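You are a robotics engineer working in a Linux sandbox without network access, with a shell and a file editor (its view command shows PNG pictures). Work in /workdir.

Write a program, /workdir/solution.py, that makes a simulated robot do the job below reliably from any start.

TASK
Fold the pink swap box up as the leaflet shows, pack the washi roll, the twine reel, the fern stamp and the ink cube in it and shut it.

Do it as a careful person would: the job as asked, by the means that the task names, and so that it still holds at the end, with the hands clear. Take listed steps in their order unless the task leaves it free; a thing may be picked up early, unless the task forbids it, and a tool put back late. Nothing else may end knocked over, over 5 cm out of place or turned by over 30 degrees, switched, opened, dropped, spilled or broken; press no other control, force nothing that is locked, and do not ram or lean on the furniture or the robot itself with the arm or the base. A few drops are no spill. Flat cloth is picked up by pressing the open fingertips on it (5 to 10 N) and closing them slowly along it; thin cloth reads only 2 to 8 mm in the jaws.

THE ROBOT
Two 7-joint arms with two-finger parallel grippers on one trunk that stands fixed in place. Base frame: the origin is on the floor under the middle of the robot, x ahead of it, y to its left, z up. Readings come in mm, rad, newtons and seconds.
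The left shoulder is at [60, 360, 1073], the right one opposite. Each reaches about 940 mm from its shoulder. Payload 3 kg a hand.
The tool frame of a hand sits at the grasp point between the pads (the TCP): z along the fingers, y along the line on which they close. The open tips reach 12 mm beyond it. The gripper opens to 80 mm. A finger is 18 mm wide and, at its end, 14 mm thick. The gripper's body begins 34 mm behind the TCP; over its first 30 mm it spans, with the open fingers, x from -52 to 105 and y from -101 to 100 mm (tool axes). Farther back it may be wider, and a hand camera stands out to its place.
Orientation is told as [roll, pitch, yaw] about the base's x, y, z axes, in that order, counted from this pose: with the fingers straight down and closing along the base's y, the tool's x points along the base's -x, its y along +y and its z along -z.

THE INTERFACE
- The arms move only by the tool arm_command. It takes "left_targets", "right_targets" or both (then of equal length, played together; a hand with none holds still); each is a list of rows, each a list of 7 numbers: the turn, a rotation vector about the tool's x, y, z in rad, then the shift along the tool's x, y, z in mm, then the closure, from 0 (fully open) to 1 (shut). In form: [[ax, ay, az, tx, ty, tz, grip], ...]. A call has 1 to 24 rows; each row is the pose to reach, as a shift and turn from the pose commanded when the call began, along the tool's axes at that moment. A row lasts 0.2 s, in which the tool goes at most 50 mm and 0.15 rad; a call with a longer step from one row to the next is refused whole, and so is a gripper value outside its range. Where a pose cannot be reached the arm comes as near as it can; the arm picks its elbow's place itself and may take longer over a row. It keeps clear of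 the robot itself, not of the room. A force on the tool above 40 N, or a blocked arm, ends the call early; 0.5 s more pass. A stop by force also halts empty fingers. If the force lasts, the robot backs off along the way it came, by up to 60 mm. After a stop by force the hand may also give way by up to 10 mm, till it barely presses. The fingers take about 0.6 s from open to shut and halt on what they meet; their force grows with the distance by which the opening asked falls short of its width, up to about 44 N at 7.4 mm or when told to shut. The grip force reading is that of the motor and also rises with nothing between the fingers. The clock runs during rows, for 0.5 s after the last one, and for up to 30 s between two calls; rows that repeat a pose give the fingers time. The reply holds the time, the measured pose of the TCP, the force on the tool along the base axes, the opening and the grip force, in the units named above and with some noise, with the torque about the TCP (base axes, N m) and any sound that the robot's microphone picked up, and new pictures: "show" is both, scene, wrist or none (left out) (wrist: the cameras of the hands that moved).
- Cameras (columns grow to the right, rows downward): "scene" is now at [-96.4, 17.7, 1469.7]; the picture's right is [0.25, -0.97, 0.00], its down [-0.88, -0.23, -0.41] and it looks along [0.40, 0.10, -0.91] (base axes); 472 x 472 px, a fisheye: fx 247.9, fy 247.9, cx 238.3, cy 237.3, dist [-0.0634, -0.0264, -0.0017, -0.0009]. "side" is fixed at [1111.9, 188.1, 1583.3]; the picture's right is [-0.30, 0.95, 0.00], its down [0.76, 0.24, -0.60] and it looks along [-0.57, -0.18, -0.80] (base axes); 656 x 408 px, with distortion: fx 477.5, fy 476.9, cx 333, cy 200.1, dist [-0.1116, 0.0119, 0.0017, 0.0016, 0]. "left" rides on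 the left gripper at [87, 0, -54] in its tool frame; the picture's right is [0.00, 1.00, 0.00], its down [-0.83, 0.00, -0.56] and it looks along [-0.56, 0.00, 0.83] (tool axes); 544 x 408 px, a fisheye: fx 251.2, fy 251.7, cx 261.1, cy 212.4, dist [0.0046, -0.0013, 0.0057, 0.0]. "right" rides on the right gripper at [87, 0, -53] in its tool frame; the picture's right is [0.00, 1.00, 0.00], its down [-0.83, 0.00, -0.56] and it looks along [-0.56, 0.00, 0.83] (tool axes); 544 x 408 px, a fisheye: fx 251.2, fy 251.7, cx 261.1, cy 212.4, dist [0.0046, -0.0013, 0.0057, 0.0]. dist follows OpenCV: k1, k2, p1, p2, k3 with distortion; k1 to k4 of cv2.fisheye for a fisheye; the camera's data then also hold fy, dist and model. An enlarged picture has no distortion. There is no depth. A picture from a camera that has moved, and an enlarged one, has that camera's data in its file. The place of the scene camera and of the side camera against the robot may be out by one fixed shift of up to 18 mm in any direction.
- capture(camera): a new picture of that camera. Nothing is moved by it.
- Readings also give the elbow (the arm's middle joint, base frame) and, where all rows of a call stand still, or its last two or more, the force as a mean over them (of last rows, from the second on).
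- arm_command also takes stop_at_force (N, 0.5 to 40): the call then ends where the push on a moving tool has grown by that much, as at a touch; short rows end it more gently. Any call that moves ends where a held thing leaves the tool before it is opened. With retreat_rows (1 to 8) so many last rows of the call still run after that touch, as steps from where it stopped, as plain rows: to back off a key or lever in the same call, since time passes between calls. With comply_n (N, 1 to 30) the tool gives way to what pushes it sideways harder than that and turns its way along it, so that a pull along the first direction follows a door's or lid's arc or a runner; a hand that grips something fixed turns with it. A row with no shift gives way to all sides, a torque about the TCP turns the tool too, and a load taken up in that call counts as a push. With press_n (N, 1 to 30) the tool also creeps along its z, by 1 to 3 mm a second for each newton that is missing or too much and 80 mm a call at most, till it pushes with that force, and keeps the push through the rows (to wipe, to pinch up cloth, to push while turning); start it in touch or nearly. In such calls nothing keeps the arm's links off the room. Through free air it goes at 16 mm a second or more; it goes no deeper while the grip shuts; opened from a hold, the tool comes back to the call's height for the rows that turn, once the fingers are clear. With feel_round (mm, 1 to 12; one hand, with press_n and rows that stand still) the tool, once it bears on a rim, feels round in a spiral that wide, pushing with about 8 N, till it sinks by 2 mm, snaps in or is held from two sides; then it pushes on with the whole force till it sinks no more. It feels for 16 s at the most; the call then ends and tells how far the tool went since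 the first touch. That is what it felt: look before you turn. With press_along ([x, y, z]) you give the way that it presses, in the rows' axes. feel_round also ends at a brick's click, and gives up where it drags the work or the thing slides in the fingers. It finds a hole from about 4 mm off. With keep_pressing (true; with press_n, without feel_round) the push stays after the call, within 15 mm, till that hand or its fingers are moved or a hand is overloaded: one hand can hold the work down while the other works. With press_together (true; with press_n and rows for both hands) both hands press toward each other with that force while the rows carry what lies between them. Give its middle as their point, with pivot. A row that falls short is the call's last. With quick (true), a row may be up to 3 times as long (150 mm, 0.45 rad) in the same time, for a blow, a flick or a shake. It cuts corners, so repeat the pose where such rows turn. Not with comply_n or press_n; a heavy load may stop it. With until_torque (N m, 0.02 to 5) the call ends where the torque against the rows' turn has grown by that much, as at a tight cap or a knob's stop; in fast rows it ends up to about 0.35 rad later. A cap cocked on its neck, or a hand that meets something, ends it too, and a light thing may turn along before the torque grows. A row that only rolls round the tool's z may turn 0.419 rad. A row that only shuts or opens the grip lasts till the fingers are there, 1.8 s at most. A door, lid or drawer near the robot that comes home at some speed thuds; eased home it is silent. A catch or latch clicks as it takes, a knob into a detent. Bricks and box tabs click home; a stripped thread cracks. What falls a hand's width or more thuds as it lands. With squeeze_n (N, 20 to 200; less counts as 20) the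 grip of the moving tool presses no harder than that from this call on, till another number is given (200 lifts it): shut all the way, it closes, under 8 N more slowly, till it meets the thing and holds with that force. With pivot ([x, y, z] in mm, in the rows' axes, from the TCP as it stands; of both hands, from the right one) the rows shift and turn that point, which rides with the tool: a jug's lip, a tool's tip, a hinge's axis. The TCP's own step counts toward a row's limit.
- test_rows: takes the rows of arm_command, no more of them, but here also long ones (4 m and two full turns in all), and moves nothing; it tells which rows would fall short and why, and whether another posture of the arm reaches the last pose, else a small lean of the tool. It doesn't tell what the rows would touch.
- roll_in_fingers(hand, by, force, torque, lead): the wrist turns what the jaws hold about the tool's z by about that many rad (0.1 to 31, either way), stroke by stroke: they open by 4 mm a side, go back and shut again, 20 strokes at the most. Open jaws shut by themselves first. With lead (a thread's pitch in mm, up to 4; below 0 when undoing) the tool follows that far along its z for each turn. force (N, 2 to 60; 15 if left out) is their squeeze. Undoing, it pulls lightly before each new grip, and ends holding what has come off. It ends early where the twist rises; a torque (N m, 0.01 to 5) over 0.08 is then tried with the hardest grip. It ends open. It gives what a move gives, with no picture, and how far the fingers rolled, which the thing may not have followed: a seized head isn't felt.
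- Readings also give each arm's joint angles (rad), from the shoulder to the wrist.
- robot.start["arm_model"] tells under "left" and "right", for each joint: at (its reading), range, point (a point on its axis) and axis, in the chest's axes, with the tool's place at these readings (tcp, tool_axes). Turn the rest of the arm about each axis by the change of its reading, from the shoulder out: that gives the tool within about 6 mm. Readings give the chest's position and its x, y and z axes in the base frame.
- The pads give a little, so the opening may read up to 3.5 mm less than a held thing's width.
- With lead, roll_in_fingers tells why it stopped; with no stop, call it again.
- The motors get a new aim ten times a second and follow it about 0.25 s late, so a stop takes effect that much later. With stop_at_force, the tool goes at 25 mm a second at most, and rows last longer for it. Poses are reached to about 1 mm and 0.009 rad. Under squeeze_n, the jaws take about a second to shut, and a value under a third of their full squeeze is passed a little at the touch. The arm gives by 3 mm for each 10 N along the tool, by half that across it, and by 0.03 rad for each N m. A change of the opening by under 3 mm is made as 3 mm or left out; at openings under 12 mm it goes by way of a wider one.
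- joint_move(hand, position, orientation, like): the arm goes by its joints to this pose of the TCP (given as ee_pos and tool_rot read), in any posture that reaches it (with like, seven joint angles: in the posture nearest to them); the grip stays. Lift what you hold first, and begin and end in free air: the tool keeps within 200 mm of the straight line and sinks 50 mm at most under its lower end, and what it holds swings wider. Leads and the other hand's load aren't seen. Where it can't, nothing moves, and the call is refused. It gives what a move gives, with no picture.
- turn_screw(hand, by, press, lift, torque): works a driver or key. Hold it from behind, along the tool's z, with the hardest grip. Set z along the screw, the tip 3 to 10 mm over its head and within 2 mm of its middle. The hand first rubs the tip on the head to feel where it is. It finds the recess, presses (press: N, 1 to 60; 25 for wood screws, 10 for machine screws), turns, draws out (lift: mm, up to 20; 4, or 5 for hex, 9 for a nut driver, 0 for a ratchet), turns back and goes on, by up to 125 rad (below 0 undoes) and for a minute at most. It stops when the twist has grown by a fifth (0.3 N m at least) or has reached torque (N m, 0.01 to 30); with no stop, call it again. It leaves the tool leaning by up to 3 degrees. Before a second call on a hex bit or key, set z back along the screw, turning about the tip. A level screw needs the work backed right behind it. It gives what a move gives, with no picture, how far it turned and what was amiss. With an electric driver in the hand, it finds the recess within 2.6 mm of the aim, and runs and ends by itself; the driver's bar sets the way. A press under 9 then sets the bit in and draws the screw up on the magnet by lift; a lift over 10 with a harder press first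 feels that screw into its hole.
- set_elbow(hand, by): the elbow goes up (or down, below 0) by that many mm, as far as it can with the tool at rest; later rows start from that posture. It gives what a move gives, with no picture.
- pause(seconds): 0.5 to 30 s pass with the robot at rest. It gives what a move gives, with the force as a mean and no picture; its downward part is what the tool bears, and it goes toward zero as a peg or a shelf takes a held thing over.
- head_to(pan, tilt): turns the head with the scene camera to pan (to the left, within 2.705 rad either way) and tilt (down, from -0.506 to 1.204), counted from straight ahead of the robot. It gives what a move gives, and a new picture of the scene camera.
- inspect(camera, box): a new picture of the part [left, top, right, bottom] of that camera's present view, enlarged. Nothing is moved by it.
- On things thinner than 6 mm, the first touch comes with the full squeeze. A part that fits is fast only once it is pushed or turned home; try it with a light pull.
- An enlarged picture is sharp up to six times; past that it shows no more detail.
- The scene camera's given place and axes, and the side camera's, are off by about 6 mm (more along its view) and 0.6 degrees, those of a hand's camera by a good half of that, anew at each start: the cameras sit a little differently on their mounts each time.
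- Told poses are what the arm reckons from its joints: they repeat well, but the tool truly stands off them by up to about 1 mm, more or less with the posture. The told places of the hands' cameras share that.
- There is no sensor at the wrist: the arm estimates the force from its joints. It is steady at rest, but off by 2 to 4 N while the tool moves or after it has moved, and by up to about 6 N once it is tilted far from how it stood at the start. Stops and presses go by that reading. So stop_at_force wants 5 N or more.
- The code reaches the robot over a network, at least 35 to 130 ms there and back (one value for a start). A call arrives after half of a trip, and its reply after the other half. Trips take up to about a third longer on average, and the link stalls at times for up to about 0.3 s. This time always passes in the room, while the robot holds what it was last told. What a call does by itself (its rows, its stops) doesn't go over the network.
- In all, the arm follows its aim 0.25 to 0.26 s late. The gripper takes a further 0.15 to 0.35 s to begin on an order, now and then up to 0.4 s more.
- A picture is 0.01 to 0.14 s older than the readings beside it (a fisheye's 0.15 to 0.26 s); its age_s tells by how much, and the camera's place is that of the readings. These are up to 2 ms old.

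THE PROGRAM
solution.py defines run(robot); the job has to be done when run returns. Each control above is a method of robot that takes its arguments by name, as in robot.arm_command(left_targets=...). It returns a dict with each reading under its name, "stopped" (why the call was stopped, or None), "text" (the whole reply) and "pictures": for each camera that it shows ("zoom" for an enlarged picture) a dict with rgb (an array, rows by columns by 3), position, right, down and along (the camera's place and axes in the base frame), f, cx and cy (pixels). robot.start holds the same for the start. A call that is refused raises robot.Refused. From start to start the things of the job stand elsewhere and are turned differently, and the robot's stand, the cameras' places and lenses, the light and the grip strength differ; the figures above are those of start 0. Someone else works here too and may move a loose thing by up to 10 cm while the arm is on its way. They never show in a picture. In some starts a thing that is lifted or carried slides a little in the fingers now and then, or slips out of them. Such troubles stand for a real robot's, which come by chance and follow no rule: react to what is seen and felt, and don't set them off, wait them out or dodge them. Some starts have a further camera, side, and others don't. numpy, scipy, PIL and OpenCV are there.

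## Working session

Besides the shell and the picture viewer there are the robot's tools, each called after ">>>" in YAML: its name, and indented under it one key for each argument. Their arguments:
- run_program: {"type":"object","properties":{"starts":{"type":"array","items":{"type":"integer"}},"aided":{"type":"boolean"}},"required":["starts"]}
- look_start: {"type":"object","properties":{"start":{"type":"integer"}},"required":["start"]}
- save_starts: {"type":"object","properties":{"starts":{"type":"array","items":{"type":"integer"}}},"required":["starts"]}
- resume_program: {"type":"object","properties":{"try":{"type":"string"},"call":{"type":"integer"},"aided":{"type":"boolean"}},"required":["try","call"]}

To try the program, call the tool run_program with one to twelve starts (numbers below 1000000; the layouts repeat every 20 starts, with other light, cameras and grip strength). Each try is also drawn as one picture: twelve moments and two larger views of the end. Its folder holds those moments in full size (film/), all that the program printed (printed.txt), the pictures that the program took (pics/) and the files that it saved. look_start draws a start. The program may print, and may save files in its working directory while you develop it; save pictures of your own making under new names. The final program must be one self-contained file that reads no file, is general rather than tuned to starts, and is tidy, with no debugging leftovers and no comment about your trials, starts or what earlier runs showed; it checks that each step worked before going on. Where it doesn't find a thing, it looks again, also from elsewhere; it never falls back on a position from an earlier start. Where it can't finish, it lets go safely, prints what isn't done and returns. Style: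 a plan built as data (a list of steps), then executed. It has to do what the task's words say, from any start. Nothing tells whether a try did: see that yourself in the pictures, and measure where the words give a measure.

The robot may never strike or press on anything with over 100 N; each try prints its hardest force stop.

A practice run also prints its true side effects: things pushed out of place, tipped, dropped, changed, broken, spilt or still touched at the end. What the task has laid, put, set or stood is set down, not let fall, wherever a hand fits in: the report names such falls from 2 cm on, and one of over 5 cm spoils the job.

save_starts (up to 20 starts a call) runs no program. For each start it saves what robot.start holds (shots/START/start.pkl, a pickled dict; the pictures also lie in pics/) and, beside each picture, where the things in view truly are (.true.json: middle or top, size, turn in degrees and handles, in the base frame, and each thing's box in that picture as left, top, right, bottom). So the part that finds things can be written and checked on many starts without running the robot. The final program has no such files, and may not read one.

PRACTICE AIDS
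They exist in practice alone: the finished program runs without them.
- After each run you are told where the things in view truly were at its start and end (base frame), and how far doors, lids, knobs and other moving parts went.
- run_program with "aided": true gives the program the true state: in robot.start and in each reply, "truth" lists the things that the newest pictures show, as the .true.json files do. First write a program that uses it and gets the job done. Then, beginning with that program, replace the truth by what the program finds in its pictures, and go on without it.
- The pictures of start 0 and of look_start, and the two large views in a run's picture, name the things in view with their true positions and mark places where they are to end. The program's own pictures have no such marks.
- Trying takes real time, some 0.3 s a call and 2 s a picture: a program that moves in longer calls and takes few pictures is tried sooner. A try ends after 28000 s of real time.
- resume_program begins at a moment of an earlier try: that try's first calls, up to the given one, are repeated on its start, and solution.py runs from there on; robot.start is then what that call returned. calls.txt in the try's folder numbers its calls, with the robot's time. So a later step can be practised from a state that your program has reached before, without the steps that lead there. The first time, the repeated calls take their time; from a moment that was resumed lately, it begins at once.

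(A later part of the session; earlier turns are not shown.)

```bash
cd /workdir && ls && wc -l lib1.py steps1.py steps2.py steps3.py steps4.py && cat lib1.py
```

```text
__pycache__
arm.py
fake.py
lay.py
lib0.py
lib1.py
mk.sh
my
pics
pp.sh
pr.sh
runs
sheet.py
shots
solution.py
srch.py
srch2.py
srch3.py
start0
steps1.py
steps2.py
steps3.py
steps4.py
t1.py
viz.py
  127 lib1.py
   85 steps1.py
   48 steps2.py
   51 steps3.py
   44 steps4.py
  355 total
import numpy as np, cv2, time, json
from scipy.spatial.transform import Rotation as Rot
from PIL import Image
np.set_printoptions(precision=1,suppress=True,linewidth=200)
R0=np.diag([-1.,1.,-1.]); D=np.pi/180
def rpy(r,p,y): return Rot.from_euler('xyz',[r,p,y]).as_matrix()@R0
def rot(ax,deg): return Rot.from_euler(ax,deg,degrees=True).as_matrix()
def V(*a): return np.array(a,float)
def down(yaw=0,lean=0,toward=0):
    """fingers down, turned by yaw; the wrist leans by lean toward the heading"""
    a=V(-np.sin(toward*D),np.cos(toward*D),0)
    return Rot.from_rotvec(a*lean*D).as_matrix()@rot('z',yaw)@R0
def project(pic,P):
    P=np.atleast_2d(np.array(P,float))-np.array(pic['position'])
    x,y,z=P@np.array(pic['right']),P@np.array(pic['down']),P@np.array(pic['along'])
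    f=pic['f']; fy=pic.get('fy',f); m=pic.get('model')
    if m=='fisheye':
        r=np.hypot(x,y)+1e-9; th=np.arctan2(r,z); k=pic['dist']
        d=th*(1+k[0]*th**2+k[1]*th**4+k[2]*th**6+k[3]*th**8)
        u,v=x/r*d,y/r*d
    else:
        u,v=x/z,y/z
        if m is not None:
            k1,k2,p1,p2,k3=pic['dist']; r2=u*u+v*v; g=1+k1*r2+k2*r2**2+k3*r2**3
            u,v=u*g+2*p1*u*v+p2*(r2+2*u*u),v*g+p1*(r2+2*v*v)+2*p2*u*v
    return np.stack([f*u+pic['cx'],fy*v+pic['cy']],1)
LOG=[]
class SystemExit_(Exception): pass
class Bot:
    def __init__(s,robot):
        s.r=robot; s.last=robot.start; s.cmd={}; s.grip={}; s.pics=dict(robot.start.get('pictures') or {}); s.T={}; s.n=0; s.mute=()
        s.o=V(0,0,0); s.B=np.eye(3)
        for h in('left','right'):
            s.sync(h); w=s.last[h+'_width']; s.grip[h]=1-w/80 if 1<w<79 else float(w<=1)
        s.note(s.last)
    def note(s,r):
        if 'left_joint angles' in r: LOG.append(dict(t=r['t'],L=list(r['left_joint angles']),R=list(r['right_joint angles']),short='out of reach' in r.get('text',''),lp=list(r['left_ee_pos']),rp=list(r['right_ee_pos']),lr=list(r['left_tool_rot']),rr=list(r['right_tool_rot'])))
        t=r.get('truth')
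        if t:
            s.fresh={}
            for x in (t['things'] if isinstance(t,dict) else t): s.fresh[x['name'].replace('pink swap box','box').replace('box ','')]=x
            s.T.update(s.fresh)
        s.pics.update(r.get('pictures') or {})
    def frame(s):
        t=s.T['box']; s.o=V(*t['centre'][:2],760); yaw=t['yaw']
        s.B=rot('z',yaw)
    def sync(s,h): s.cmd[h]=(np.array(s.last[h+'_ee_pos'],float),rpy(*s.last[h+'_tool_rot']))
    def W(s,p,R,pt=(0,0,12)):
        Rw=s.B@R; return s.o+s.B@V(*p)-Rw@V(*pt),Rw
    def tip(s,h,pt=(0,0,12)):
        return s.B.T@(V(*s.last[h+'_ee_pos'])+rpy(*s.last[h+'_tool_rot'])@V(*pt)-s.o)
    def F(s,h): return s.B.T@V(*s.last[h+'_contact_force'])
    def run(s,paths,step=40,astep=0.13,hold=0,quiet=False,**kw):
        """paths: hand -> list of (p,R[,g]) in world; all of equal length"""
        rows={h:[] for h in paths}; cur={h:(*s.cmd[h],s.grip[h]) for h in paths}
        for k in range(len(next(iter(paths.values())))):
            n=1;seg={}
            for h in paths:
                w=paths[h][k]; p0,Ra,g0=cur[h]; g=w[2] if len(w)>2 and w[2] is not None else g0
                rv=Rot.from_matrix(Ra.T@w[1]).as_rotvec(); seg[h]=(p0,Ra,g0,w[0]-p0,rv,g); cur[h]=(w[0],w[1],g)
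                n=max(n,int(np.ceil(max(np.linalg.norm(w[0]-p0)/step,np.linalg.norm(rv)/astep)-1e-6)))
            for h,(p0,Ra,g0,dp,rv,g) in seg.items():
                rows[h]+=[(p0+dp*i/n,Ra@Rot.from_rotvec(rv*i/n).as_matrix(),g0+(g-g0)*i/n) for i in range(1,n+1)]
        for h in rows: rows[h]+=[rows[h][-1]]*hold
        N=len(next(iter(rows.values())))
        for i in range(0,N,24):
            a={}
            for h in rows:
                pc,Rc=s.cmd[h]
                a[h+'_targets']=[[float(x) for x in (*Rot.from_matrix(Rc.T@Q).as_rotvec(),*(Rc.T@(q-pc)),min(1,max(0,g)))] for q,Q,g in rows[h][i:i+24]]
            s.last=s.r.arm_command(**a,**kw); s.note(s.last)
            for h in rows: s.cmd[h]=rows[h][i:i+24][-1][:2]; s.grip[h]=rows[h][i:i+24][-1][2]
            ex=[l for l in s.last['text'].split('\n') if not l.startswith(('t:','left_','right_','chest','head','left joints','right joints'))]
            ex=[l for l in ex if not l.startswith('stopped')]
            ex=[l for l in ex if not l.startswith('stops so far')]
            if ex: print('   >>',ex)
            if any('out of reach' in l for l in ex) or (s.last['stopped'] and 'passed its limit' in s.last['stopped']): s.say('ABORT '+str(s.last['stopped'])[:100]); s.zoom('side',half=260); raise SystemExit_()
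            if s.last['stopped'] or 'press_n' in kw or 'comply_n' in kw:
                for h in rows: s.sync(h)
                if s.last['stopped']: (None if 'stop_at_force' in kw and 'as much as' in s.last['stopped'] else print('   STOP',s.last['stopped'][:150])); break
        for h in rows:
            e=np.linalg.norm(V(*s.last[h+'_ee_pos'])-s.cmd[h][0])
            if e>4 and not quiet: print('   OFF',h,round(e,1))
        return s.last
    def go(s,h,p,R,g=None,pt=(0,0,12),**kw): return s.run({h:[(*s.W(p,R,pt),g)]},**kw)
    def path(s,h,L,pt=(0,0,12),**kw): return s.run({h:[(*s.W(w[0],w[1],pt),w[2] if len(w)>2 else None) for w in L]},**kw)
    def zoom(s,cam,p=(0,0,20),half=130,name=None):
        if cam in('left','right'):
            s.note(s.r.capture(camera=cam))
        pic=s.pics[cam]; P=s.o+s.B@V(*p)
        u,v=project(pic,P)[0]; half=half*pic['f']/np.linalg.norm(P-pic['position'])
        h,w=pic['rgb'].shape[:2]; half=min(half,h/2-1)
        u=min(max(u,half),w-half); v=min(max(v,half),h-half)
        r=s.r.inspect(camera=cam,box=[int(u-half),int(v-half),int(u+half),int(v+half)]); s.note(r)
        return r['pictures']['zoom']
    def angles(s):
        return ' '.join(f"{k.replace('right ','R').replace('left ','L').replace(' ','')}={v['now']:.1f}" for k,v in sorted(s.fresh.items()) if 'now' in v and abs(v['now'])>0.4 and not any(x in k for x in s.mute))+(f" | box {s.fresh['box']['centre']} {s.fresh['box']['yaw']} tilt {s.fresh['box']['tilt']}" if 'box' in s.fresh else '')
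    def say(s,tag,*hs):
        print(f"{s.last['t']:.1f}",tag,*[f"{h[0]} tip{s.tip(h)} F{s.F(h)} w{s.last[h+'_width']}" for h in hs or('left','right')],s.angles())
    def along(s,h,d): return [float(x) for x in s.cmd[h][1].T@s.B@V(*d)]
    def hold(s,h,n=20):
        s.run({h:[s.cmd[h]]},hold=8,press_n=n,keep_pressing=True,press_along=s.along(h,(0,0,-1)))
    def frame(s,look=None):
        if look: s.note(s.r.capture(camera=look))
        M={'back wall':(0,79),'front wall':(0,-79),'left side':(-74,0.5),'right side':(74,0.5)}
        F=s.fresh if 'box' in s.fresh else s.T
        A=[(0,0)];Bp=[F['box']['centre'][:2]]
        for k,v in M.items():
            if k in F: A.append(v);Bp.append(F[k]['pivot'][:2])
        A=V(*A);Bp=V(*Bp); a=A-A.mean(0); c=Bp-Bp.mean(0)
        y0=F['box']['yaw']*D
        yaw=np.arctan2((a[:,0]*c[:,1]-a[:,1]*c[:,0]).sum(),(a*c).sum()) if len(A)>1 else y0
        yaw=np.clip(yaw,y0-.5*D,y0+.5*D)
        s.yaw=yaw/D; s.B=rot('z',s.yaw); s.o=V(*(Bp.mean(0)-s.B[:2,:2]@A.mean(0)),760)
    def press(s,h,p,R,n=20,g=None,pt=(0,0,12),keep=True):
        p=V(*p); s.go(h,p+V(0,0,6),R,g=g,pt=pt)
        s.go(h,p-V(0,0,5),R,pt=pt,step=2,stop_at_force=6)
        s.run({h:[s.cmd[h]]},hold=6,press_n=n,keep_pressing=keep,press_along=s.along(h,(0,0,-1)))
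    def up(s,h,z,g=None,**k):
        p,R=s.cmd[h]; s.run({h:[(p+V(0,0,z),R,g)]},hold=1,quiet=True,**k); s.sync(h)
    def grip_to(s,h,w,hold=0,**k): s.run({h:[(*s.cmd[h],1-w/80)]},hold=hold,**k)
    def drag(s,h,goal,yaw,at=(0,20)):
        s.go(h,(*at,80),down(0),g=0)
        s.press(h,(*at,3),down(0),8,keep=False)
        p,R=s.cmd[h]; Q=rot('z',yaw-s.yaw); q=V(*goal,760)+Q@(p-s.o)
        s.run({h:[(q,Q@R)]},step=12,astep=0.04,hold=2,press_n=8)
        s.up(h,20,step=10)
```

```bash
cd /workdir && cat steps1.py steps2.py
```

```text
EDGE=500; IN=40
def look(b,half=170,p=(0,0,20)):
    b.zoom('side',p=p,half=half)
def seen(b):
    b.frame(look='side')
def place(b,Y=170,X=None):
    X=X or EDGE+IN
    seen(b); look(b,230); b.frame()
    for i in range(4):
        if np.hypot(*(b.o[:2]-(X,Y)))<3 and abs(b.yaw)<1.6: break
        h='left'; b.go(h,(10,10,70),down(0),g=0); b.sync(h)
        b.press(h,(10,10,3),down(0),10,keep=False); b.say('pressed',h)
        p,R=b.cmd[h]; Q=rot("z",-b.yaw*1.2); q=V(*(b.o+1.22*(V(X,Y,760)-b.o)))+Q@(p-b.o)
        
        for f in (1,):
            Qf=rot("z",-b.yaw*1.2*f); b.run({h:[(p+(q-p)*f,Qf@R)]},step=6,astep=0.03); b.say('drag',h)
        print('miss',b.cmd[h][0]-q)
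        b.up(h,20,step=10); b.frame(); print('box',b.o,b.yaw)
def side_arc(sx,Y,a,r=30,off=1.4):
    a=a*D; return (sx*(74+r*np.cos(a)+off*np.sin(a)),Y,1.4+r*np.sin(a)-off*np.cos(a))
def right_side(b):
    H=down(90,20,-90); Y=62; Wk=down(0,25,0); pt=(9,0,10)
    b.go('left',(140,Y+40,120),Wk,g=1,pt=pt)
    b.go('right',(-25,-120,120),H,g=0.05); b.sync('right')
    b.press('right',(-25,-50,6),H,10,keep=False); b.say('rocker')
    b.go('left',(130,Y,40),Wk,pt=pt); b.sync('left'); b.go('left',(130,Y,12),Wk,pt=pt)
    p,R=b.cmd['right']; e=V(EDGE,0,760)
    def rock(a): Q=rot('y',-a); return (e+Q@(p-e),Q@R)
    b.run({'right':[rock(10)]},astep=0.04,hold=2); b.say('tilt')
    b.go('left',(106,Y,12),Wk,pt=pt,step=10); b.say('under')
    b.run({'right':[rock(0)]},astep=0.03,hold=2); b.say('flat')
    b.hold('right',22); b.say('hold')
    for A in ((30,40,50,60),(70,80,90),(100,110,120,130),(140,150,160)):
        b.path('left',[(side_arc(1,Y,t),Wk) for t in A],pt=pt,hold=2); b.say(f'fold {A[-1]}')
    look(b)
    b.note(b.r.pause(seconds=12)); b.say('held')
    b.path('left',[(side_arc(1,Y,t),Wk) for t in (140,120,100,80,60)]+[((125,Y,40),Wk),((125,Y+60,110),Wk)],pt=pt); b.say('off')
    b.up('right',80)
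def left_side(b):
    Wk=down(180,30,180); pt=(9,0,10); Y=-56
    b.go('right',(-150,-170,110),down(150,15,180),g=1)
    H=down(-180,18,0)
    b.go('left',(40,120,120),down(-90),g=0.15); seen(b); b.go('left',(30,32,80),H); b.sync('left')
    b.press('left',(30,32,4),H,20); b.say('hold')
    b.go('right',(-145,Y-40,20),Wk,pt=pt); b.go('right',(-130,Y,-15),Wk,pt=pt); b.sync('right')
    b.go('right',(-113,Y,-15),Wk,pt=pt,step=10); b.say('under')
    for A in ((0,10),(20,30,40,50,60),(70,80,90),(100,110,120,130),(140,150,160)):
        b.path('right',[(side_arc(-1,Y,t,r=np.interp(t,(0,40),(35,30))),Wk) for t in A],pt=pt,hold=2,step=6); b.say(f'fold {A[-1]}')
    look(b)
    b.note(b.r.pause(seconds=12)); b.say('held')
    b.path('right',[(side_arc(-1,Y,t),Wk) for t in (140,120,100,80,60)]+[((-130,Y,30),Wk),((-150,Y-130,60),Wk),((-120,-190,120),down(110))],pt=pt); b.say('off')
    b.up('left',80)
def ear(b,h,sx,sy,R,top=140,w=40,z=6):
    hx,hy=80,75.5; g=1-w/80
    def at(a):
        r=np.interp(a,(0,60,90,90.1,150),(43,39,43,30,32)); t=a*D
        c=V(hx-r*np.sin(t),hy+r*np.cos(t))+1.4*V(np.cos(t),np.sin(t))
        pad=c[0]-(13.3 if a>90 else 0)
        return (sx*(pad-w/2),sy*(c[1]+9),z)
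    p=V(*at(0))+V(sx*14,0,0)
    b.go(h,p+V(0,0,60),R,g=g); b.sync(h); b.go(h,p,R,step=25)
    for A in ((0,15,30),(45,60),(75,90),(105,120,130,top)):
        b.path(h,[(at(a),R) for a in A],hold=1,step=8); b.say(f'ear {A[-1]}',h)
    b.r.pause(seconds=6)
    b.path(h,[(at(a),R) for a in (130,110,95,80)]); b.up(h,60); b.say('off',h)
def front_ears(b):
    H=down(-90)
    b.go('left',(12,100,90),H,g=0.25);b.sync('left'); seen(b); b.go('right',(0,-150,130),down(90),g=0.5)
    b.press('left',(12,95,3),H,20)
    ear(b,'right',1,-1,down(90))
    ear(b,'right',-1,-1,down(90))
    look(b); b.go('right',(0,-170,100),down(90)); b.up('left',80)
def back_ears(b):
    H=down(90)
    b.go('left',(0,190,130),down(-90),g=0.5); seen(b); b.go('right',(12,-102,90),H,g=0.25);b.sync('right')
    b.press('right',(12,-102,3),H,20)
    ear(b,'left',1,1,down(-90))
    ear(b,'left',-1,1,down(-90))
    look(b); b.go('left',(0,190,100),down(-90)); b.up('right',80)
def sides_up(b):
    h='left'; R=down(-90); w=50; g=1-w/80
    for sx in (-1,1):
        b.go(h,(sx*(98-w/2),45,66),R,g=g); b.go(h,(sx*(98-w/2),45,22),R,g=g); b.go(h,(sx*(74.4-w/2),45,22),R,step=6,hold=2); b.say('side',h)
        b.go(h,(sx*(90-w/2),45,22),R,step=6); b.go(h,(sx*(90-w/2),45,66),R); b.say('off',h)
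    look(b); b.go('left',(0,190,100),down(-90)); b.up('right',80)
def tilt(yaw,tx=0,ty=0):
    """wrist leans by tx toward +x and by ty toward +y"""
    return rot('x',-ty)@rot('y',tx)@rot('z',yaw)@R0
def flap(psi,s=36,fw=90):
    t=psi*D; f=fw*D; P=V(-79-43*np.cos(f),1.4+43*np.sin(f)); t0=f-np.pi/2
    P=P+6*V(np.sin(t0+t/2),np.cos(t0+t/2))+s*V(np.sin(t0+t),np.cos(t0+t)); n=V(-np.cos(t0+t),np.sin(t0+t))
    return P+1.4*n,n
def front_wall(b):
    H=down(-90); R=tilt(90,0,-25); h='right'; pt=(-7,0,11)
    b.go(h,(-70,-200,110),R,g=1)
    b.go('left',(10,100,110),H,g=0.25); seen(b); b.go('left',(20,45,80),H); b.sync('left')
    b.press('left',(20,45,3),H,20); b.say('hold')
    X=EDGE-b.o[0]-25
    b.go(h,(X,-182,30),R,pt=pt); b.sync(h); b.go(h,(X,-182,-12),R,pt=pt); b.go(h,(X,-166,-12),R,step=10,pt=pt); b.say('under',h)
    def at(a,X):
        t=a*D; e=V(-79-90*np.cos(t),1.4+90*np.sin(t))
        return (X,e[0]+12*np.sin(25*D),e[1]-12*np.cos(25*D))
    for A in ((0,10),(20,30,40)):
        b.path(h,[(at(a,X),R) for a in A],hold=1,step=8,pt=pt); b.say(f'wall {A[-1]}',h)
    b.path(h,[(at(50,X+10),R),(at(60,X+20),R),((-35,*flap(0,36,75)[0]),R),((-35,*flap(0,36,90)[0]),R)],hold=1,step=8,pt=pt); b.say('wall up',h)
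def roll1(b):
    h='right'; X=-35; R=tilt(90,0,-25); pt=(-7,0,11)
    for A in (((15,38),(30,38)),((45,36),(60,34)),((75,30),(90,28))):
        b.path(h,[((X,*flap(*a)[0]),R) for a in A],pt=pt,step=6,hold=2); b.say(f'roll {A[-1]}',h)
        if A[-1][0] in(30,90): look(b)
def roll_off(b):
    h='right'; X=-35; R=tilt(90,0,-25); pt=(-7,0,11)
    b.note(b.r.pause(seconds=5)); b.say('held',h)
    b.path(h,[((X,*flap(60,34)[0]),R),((X,-80,85),R),((X,-130,100),R)],pt=pt,step=10); b.say('off',h)
    b.up('left',60); look(b)
def jaws(P,ya,ty,X):
    """finger B's inner corner at P, finger A's at ya"""
    w=(P[0]-ya)/np.cos(ty*D)
    return ((X,*P),tilt(180,0,ty),(0,-w/2,12)),1-w/80
def roll2(b):
    h='right'; X=0; H=down(-90,15,90)
    b.go('left',(12,100,70),H,g=0.25); seen(b); b.press('left',(12,100,5),H,15); b.say('hold')
    def at(psi,ya,ty,s=28,fw=90):
        P,n=flap(psi,s,fw); u=V(np.cos(ty*D),-np.sin(ty*D))
        if n@u<0: P=P-12*u
        a,g=jaws(P,ya,ty,X); return (*b.W(*a),g)
    b.go(h,(X,-160,100),tilt(180,0,-20),g=0.4); b.sync(h)
    for A in (((50,-175,-20,30,40),(55,-145,-20,30,60)),((65,-120,-20,30,80),(75,-104,-20,30,88)),((85,-84,-20),(90,-80.4,-20)),((105,-80.4,-18),(120,-80.4,-15)),((135,-80.4,-10,31),(150,-80.4,-5,34)),((163,-80.4,0,34),)):
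        b.run({h:[at(*a) for a in A]},step=4,astep=0.05,hold=2); b.say(f'roll {A[-1]}',h)
        if A[-1][0] in(90,150): look(b)
    p,R=b.W((X,-76,9),down(180))
    b.run({h:[(p,R,1)]},step=2,hold=6,squeeze_n=30); b.say('pinch',h); look(b)
    b.grip_to(h,40,hold=2); b.up(h,55); b.say('off',h); b.go(h,(-30,-200,100),down(150)); b.up('left',70); look(b); b.say('end')
```

```bash
cd /workdir && cat steps3.py steps4.py && cat mk.sh pp.sh pr.sh && tail -60 solution.py
```

```text
def shift(b,X,Y,yaw=0):
    h='right'; R=down(180)
    b.go(h,(0,-76,70),R,g=0.6); b.sync(h); b.go(h,(0,-76,24),R,step=20)
    b.run({h:[(*b.cmd[h],1)]},hold=4,squeeze_n=30)
    b.o=V(X,Y,760); b.B=rot('z',yaw)
    b.go(h,(0,-76,24),R,step=15,astep=0.05,hold=1); b.say('shifted',h)
    b.grip_to(h,32,hold=2,squeeze_n=200); b.up(h,50); seen(b)
def on_flap(c,u,a,r,R):
    """tip centre of shut fingers that touch a flap (hinge point c, outward u) at angle a, r from the hinge"""
    u=V(*u,0); Z=V(0,0,1); t=a*D; n=u*np.sin(t)-Z*np.cos(t); d=-R.T@n; k=np.tanh(d/0.1)
    off=R@(V(8*k[0],12.3*k[1],-1)+d); ax=np.cross(u,Z); off-=(off@ax)*ax
    return V(*c,1.4)+r*(u*np.cos(t)+Z*np.sin(t))+1.4*n-off
def crease(b,h,c,u,Rs,A,top=174,wait=12):
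    r=lambda a:np.interp(a,(0,60,130),(29,27,25))
    Rf=lambda a:Rs(np.interp(a,(60,150),(0,1)))
    for A in A+((70,80,90),(100,110,120,130),(140,150),(160,),(top,)):
        b.path(h,[(on_flap(c,u,a,r(a),Rf(a)),Rf(a)) for a in A],hold=2,step=6); b.say(f'fold {A[-1]}')
    look(b,p=(0,200,20))
    b.note(b.r.pause(seconds=wait)); b.say('held')
    b.path(h,[(on_flap(c,u,a,r(a),Rf(a)),Rf(a)) for a in (150,130,110,90,70)]+[(V(*c,60)+45*V(*u,0),Rs(0))],step=15); b.say('off')
def rocked(b,c,u,Rs,width,deg=10):
    h='left'; R=Rs(0); U=V(*u,0); low=on_flap(c,u,0,0,R); low[2]=0
    z=1.5-min((R@V(x,y,0))[2] for x in(-9,9) for y in(-13.3,13.3))
    at=lambda r,dz=0:low+r*U+V(0,0,z+dz)
    b.go(h,at(width+14,50),R,g=1); b.sync(h); b.go(h,at(width+14),R,step=20)
    b.run({'right':[b.cmd['right']]},hold=3,press_n=10,press_along=b.along('right',(0,0,-1)))
    p,Q=b.cmd['right']; e=V(EDGE,0,760)
    def rock(a): M=rot('y',-a); return (e+M@(p-e),M@Q)
    b.run({'right':[rock(deg)]},astep=0.04,hold=2); b.say('tilt')
    b.go(h,at(width-9),R,step=10); b.say('under')
    b.run({'right':[rock(0)]},astep=0.03,hold=2); b.say('flat')
    b.hold('right',22); b.say('hold')
def lid_hold(b):
    H=down(42,30,222); b.go('left',(130,310,120),down(0),g=1)
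    b.go('right',(-23,100,110),down(60),g=0.05); seen(b); b.go('right',(-23,193,60),H); b.sync('right')
    b.press('right',(-23,193,7),H,10,keep=False); b.say('rocker')
def right_wing(b):
    Rs=lambda f:tilt(-12,25,10); c=(70,235); u=(1,0)
    rocked(b,c,u,Rs,33.5); crease(b,'left',c,u,Rs,((30,40,50,60),))
def tuck(b):
    Rs=lambda f:tilt(-100,0,23); c=(43,268); u=(0,1)
    b.go('left',(100,320,80),Rs(0))
    rocked(b,c,u,Rs,35,12); crease(b,'left',c,u,Rs,((30,40,50,60),))
    b.up('right',70)
def left_wing(b):
    h='right'; Rs=lambda f:tilt(155,-28-16*f,-8); c=(-70,184); u=(-1,0); H=down(-158,24,22)
    b.go(h,(-120,110,110),down(100,10,200),g=1); b.go(h,(-150,150,70),Rs(0),g=1)
    b.go('left',(16,230,100),H,g=0.05); seen(b); b.go('left',(16,195,60),H); b.sync('left'); b.press('left',(16,195,6),H,22); b.say('hold')
    b.go(h,on_flap(c,u,0,50,Rs(0))-V(0,0,12),Rs(0)); b.sync(h); b.go(h,on_flap(c,u,0,27,Rs(0))-V(0,0,14),Rs(0),step=10); b.say('under')
    crease(b,h,c,u,Rs,((0,10),(20,30,40,50,60)))
    b.go(h,(-150,0,100),down(150)); b.up('left',70); look(b,p=(0,150,20)); b.say('end')
def on_lid(Bd,Ld,s,R,x=0):
    B=Bd*D; c=V(79+43.5*np.cos(B),1.4+43.5*np.sin(B))
    return on_flap((x,c[0]),(0,1),Bd+Ld,s,R)+V(0,0,c[1]-1.4)
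def back_wall(b,X,Y,extra=None):
    h='right'; R=down(180); Wk=tilt(-90,0,25)
    b.go('left',(30,330,120),Wk,g=1); seen(b)
    b.go(h,(0,-76,70),R,g=0.6); b.sync(h); b.go(h,(0,-76,24),R,step=20)
    b.run({h:[(*b.cmd[h],1)]},hold=4,squeeze_n=40)
    b.o=V(X,Y,760); b.B=np.eye(3)
    b.go(h,(0,-76,24),R,step=15,astep=0.05,hold=1); b.say('shifted',h)
    if extra: extra(); b.go('left',(30,330,120),Wk)
    def tip(a): M=rot('x',a); e=V(0,-80,0); b.go(h,e+M@(V(0,-76,24)-e),M@R,astep=0.03,hold=1)
    tip(5); b.say('tipped',h)
    b.go('left',(0,290,60),Wk); b.sync('left'); b.go('left',(0,290,7),Wk); b.go('left',(0,268,7),Wk,step=10); b.say('under')
    tip(0); b.say('flat')
    Rf=lambda a:tilt(-90,0,np.interp(a,(0,45),(25,40)))
    for A in ((5,10,20),(30,40,50),(60,70,80),(86,91)):
        b.path('left',[(on_lid(a,0,np.interp(a,(0,50),(139,130)),Rf(a)),Rf(a)) for a in A],step=12,hold=2); b.say(f'raise {A[-1]}')
    look(b,220,(0,50,80)); b.r.pause(seconds=5)
    b.path('left',[(on_lid(a,0,130,Rf(a)),Rf(a)) for a in (80,70,60,50,40,32)]+[((0,310,110),Rf(40))],step=20); b.say('off')
    b.grip_to(h,32,hold=2,squeeze_n=200); b.up(h,50); look(b,220,(0,50,80)); b.say('end')
def shut(b):
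    h='right'; H=tilt(90,0,-30); Wk=tilt(-90,0,40); pt=(8,0,12)
    b.go(h,(0,-110,90),H,g=0.3); seen(b); b.go(h,(0,-77,60),H,pt=pt); b.sync(h)
    b.press(h,(0,-77,46),H,15,pt=pt); b.say('hold')
    b.go('left',on_lid(30,0,150,Wk),Wk); b.sync('left'); b.go('left',on_lid(30,0,130,Wk),Wk)
    Rf=lambda a:tilt(-90,0,np.interp(a,(30,80),(40,15)))
    for A in (((40,0),(50,0),(60,0),(70,0),(80,0),(90,0)),((90,10),(90,20),(90,30)),((90,38),(90,44))):
        b.path('left',[(on_lid(*a,130,Rf(a[1])),Rf(a[1])) for a in A],step=12,hold=2); b.say(f'shut {A[-1]}')
    look(b,220,(0,0,60)); b.up(h,6); b.go(h,(0,-190,90),H); b.say('let go')
    for A in ((50,55,60,65,70),(75,78),(81,84),(87,90),(92,)):
        b.path('left',[(on_lid(90,a,130,Rf(a)),Rf(a)) for a in A],step=5,hold=2); b.say(f'shut {A[-1]}','left')
        if A[-1] in(78,90): look(b,150,(0,0,40))
    b.go('left',b.tip('left')-V(0,0,6),Rf(90),hold=3,quiet=True); b.say('press','left'); b.sync('left')
    for z in (8,20,60): b.up('left',z); b.note(b.r.capture(camera='side')); b.say(f'up {z}','left')
    look(b,150,(0,0,40))
def uncrease(b,c,u,R,angles,h='left'):
    U=V(*u,0)
    def at(a): return V(*c,1.4)+26*(U*np.cos(a*D)+V(0,0,np.sin(a*D)))-U*(9+1.4/np.sin(a*D))
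    b.go(h,at(90)-14*U+V(0,0,50),R,g=1); b.sync(h); b.go(h,at(90)-14*U,R)
    for a in angles:
        b.go(h,at(a),R,step=3,hold=3); b.note(b.r.capture(camera='side')); b.say(f'out {a}',h)
        b.go(h,at(90)-10*U,R,step=5); b.note(b.r.capture(camera='side')); b.say('rest',h)
    b.up(h,60)
#!/bin/bash
# usage: mk.sh files... <<< body of run
cat lib1.py "$@" > solution.py
{ echo "def body(b):"; sed 's/^/    /'; echo "def run(robot):"; echo "    try: body(Bot(robot))"; echo "    except SystemExit_: pass"; echo "    json.dump(LOG,open('log.json','w'),default=float)"; } >> solution.py
python3 -m py_compile solution.py
#!/bin/bash
# last printed, without the named fields
d=$(ls -d runs/* | sort -t/ -k2 -n | tail -1); sed -E "s/ [LR]?(${1:-zzz})=[-0-9.]*//g; s/\.0([],] )/\1/g; s/ +/ /g" $d/printed.txt | cut -c1-${2:-230} | head -${3:-60}
#!/bin/bash
d=$(ls -d runs/* | sort -t/ -k2 -n | tail -1); cut -c1-${1:-260} $d/printed.txt | head -${2:-14}
    b.go('left',(100,320,80),Rs(0))
    rocked(b,c,u,Rs,35,12); crease(b,'left',c,u,Rs,((30,40,50,60),))
    b.up('right',70)
def left_wing(b):
    h='right'; Rs=lambda f:tilt(155,-28-16*f,-8); c=(-70,184); u=(-1,0); H=down(-158,24,22)
    b.go(h,(-120,110,110),down(100,10,200),g=1); b.go(h,(-150,150,70),Rs(0),g=1)
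    b.go('left',(16,230,100),H,g=0.05); seen(b); b.go('left',(16,195,60),H); b.sync('left'); b.press('left',(16,195,6),H,22); b.say('hold')
    b.go(h,on_flap(c,u,0,50,Rs(0))-V(0,0,12),Rs(0)); b.sync(h); b.go(h,on_flap(c,u,0,27,Rs(0))-V(0,0,14),Rs(0),step=10); b.say('under')
    crease(b,h,c,u,Rs,((0,10),(20,30,40,50,60)))
    b.go(h,(-150,0,100),down(150)); b.up('left',70); look(b,p=(0,150,20)); b.say('end')
def on_lid(Bd,Ld,s,R,x=0):
    B=Bd*D; c=V(79+43.5*np.cos(B),1.4+43.5*np.sin(B))
    return on_flap((x,c[0]),(0,1),Bd+Ld,s,R)+V(0,0,c[1]-1.4)
def back_wall(b,X,Y,extra=None):
    h='right'; R=down(180); Wk=tilt(-90,0,25)
    b.go('left',(30,330,120),Wk,g=1); seen(b)
    b.go(h,(0,-76,70),R,g=0.6); b.sync(h); b.go(h,(0,-76,24),R,step=20)
    b.run({h:[(*b.cmd[h],1)]},hold=4,squeeze_n=40)
    b.o=V(X,Y,760); b.B=np.eye(3)
    b.go(h,(0,-76,24),R,step=15,astep=0.05,hold=1); b.say('shifted',h)
    if extra: extra(); b.go('left',(30,330,120),Wk)
    def tip(a): M=rot('x',a); e=V(0,-80,0); b.go(h,e+M@(V(0,-76,24)-e),M@R,astep=0.03,hold=1)
    tip(5); b.say('tipped',h)
    b.go('left',(0,290,60),Wk); b.sync('left'); b.go('left',(0,290,7),Wk); b.go('left',(0,268,7),Wk,step=10); b.say('under')
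    tip(0); b.say('flat')
    Rf=lambda a:tilt(-90,0,np.interp(a,(0,45),(25,40)))
    for A in ((5,10,20),(30,40,50),(60,70,80),(86,91)):
        b.path('left',[(on_lid(a,0,np.interp(a,(0,50),(139,130)),Rf(a)),Rf(a)) for a in A],step=12,hold=2); b.say(f'raise {A[-1]}')
    look(b,220,(0,50,80)); b.r.pause(seconds=5)
    b.path('left',[(on_lid(a,0,130,Rf(a)),Rf(a)) for a in (80,70,60,50,40,32)]+[((0,310,110),Rf(40))],step=20); b.say('off')
    b.grip_to(h,32,hold=2,squeeze_n=200); b.up(h,50); look(b,220,(0,50,80)); b.say('end')
def shut(b):
    h='right'; H=tilt(90,0,-30); Wk=tilt(-90,0,40); pt=(8,0,12)
    b.go(h,(0,-110,90),H,g=0.3); seen(b); b.go(h,(0,-77,60),H,pt=pt); b.sync(h)
    b.press(h,(0,-77,46),H,15,pt=pt); b.say('hold')
    b.go('left',on_lid(30,0,150,Wk),Wk); b.sync('left'); b.go('left',on_lid(30,0,130,Wk),Wk)
    Rf=lambda a:tilt(-90,0,np.interp(a,(30,80),(40,15)))
    for A in (((40,0),(50,0),(60,0),(70,0),(80,0),(90,0)),((90,10),(90,20),(90,30)),((90,38),(90,44))):
        b.path('left',[(on_lid(*a,130,Rf(a[1])),Rf(a[1])) for a in A],step=12,hold=2); b.say(f'shut {A[-1]}')
    look(b,220,(0,0,60)); b.up(h,6); b.go(h,(0,-190,90),H); b.say('let go')
    for A in ((50,55,60,65,70),(75,78),(81,84),(87,90),(92,)):
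        b.path('left',[(on_lid(90,a,130,Rf(a)),Rf(a)) for a in A],step=5,hold=2); b.say(f'shut {A[-1]}','left')
        if A[-1] in(78,90): look(b,150,(0,0,40))
    b.go('left',b.tip('left')-V(0,0,6),Rf(90),hold=3,quiet=True); b.say('press','left'); b.sync('left')
    for z in (8,20,60): b.up('left',z); b.note(b.r.capture(camera='side')); b.say(f'up {z}','left')
    look(b,150,(0,0,40))
def uncrease(b,c,u,R,angles,h='left'):
    U=V(*u,0)
    def at(a): return V(*c,1.4)+26*(U*np.cos(a*D)+V(0,0,np.sin(a*D)))-U*(9+1.4/np.sin(a*D))
    b.go(h,at(90)-14*U+V(0,0,50),R,g=1); b.sync(h); b.go(h,at(90)-14*U,R)
    for a in angles:
        b.go(h,at(a),R,step=3,hold=3); b.note(b.r.capture(camera='side')); b.say(f'out {a}',h)
        b.go(h,at(90)-10*U,R,step=5); b.note(b.r.capture(camera='side')); b.say('rest',h)
    b.up(h,60)
def body(b):
    b.mute=('inner','front','ear','top','side'); seen(b); back_wall(b,EDGE+90,60,lambda:uncrease(b,(0,268),(0,1),down(-90),(87,))); shut(b)
def run(robot):
    try: body(Bot(robot))
    except SystemExit_: pass
    json.dump(LOG,open('log.json','w'),default=float)
```

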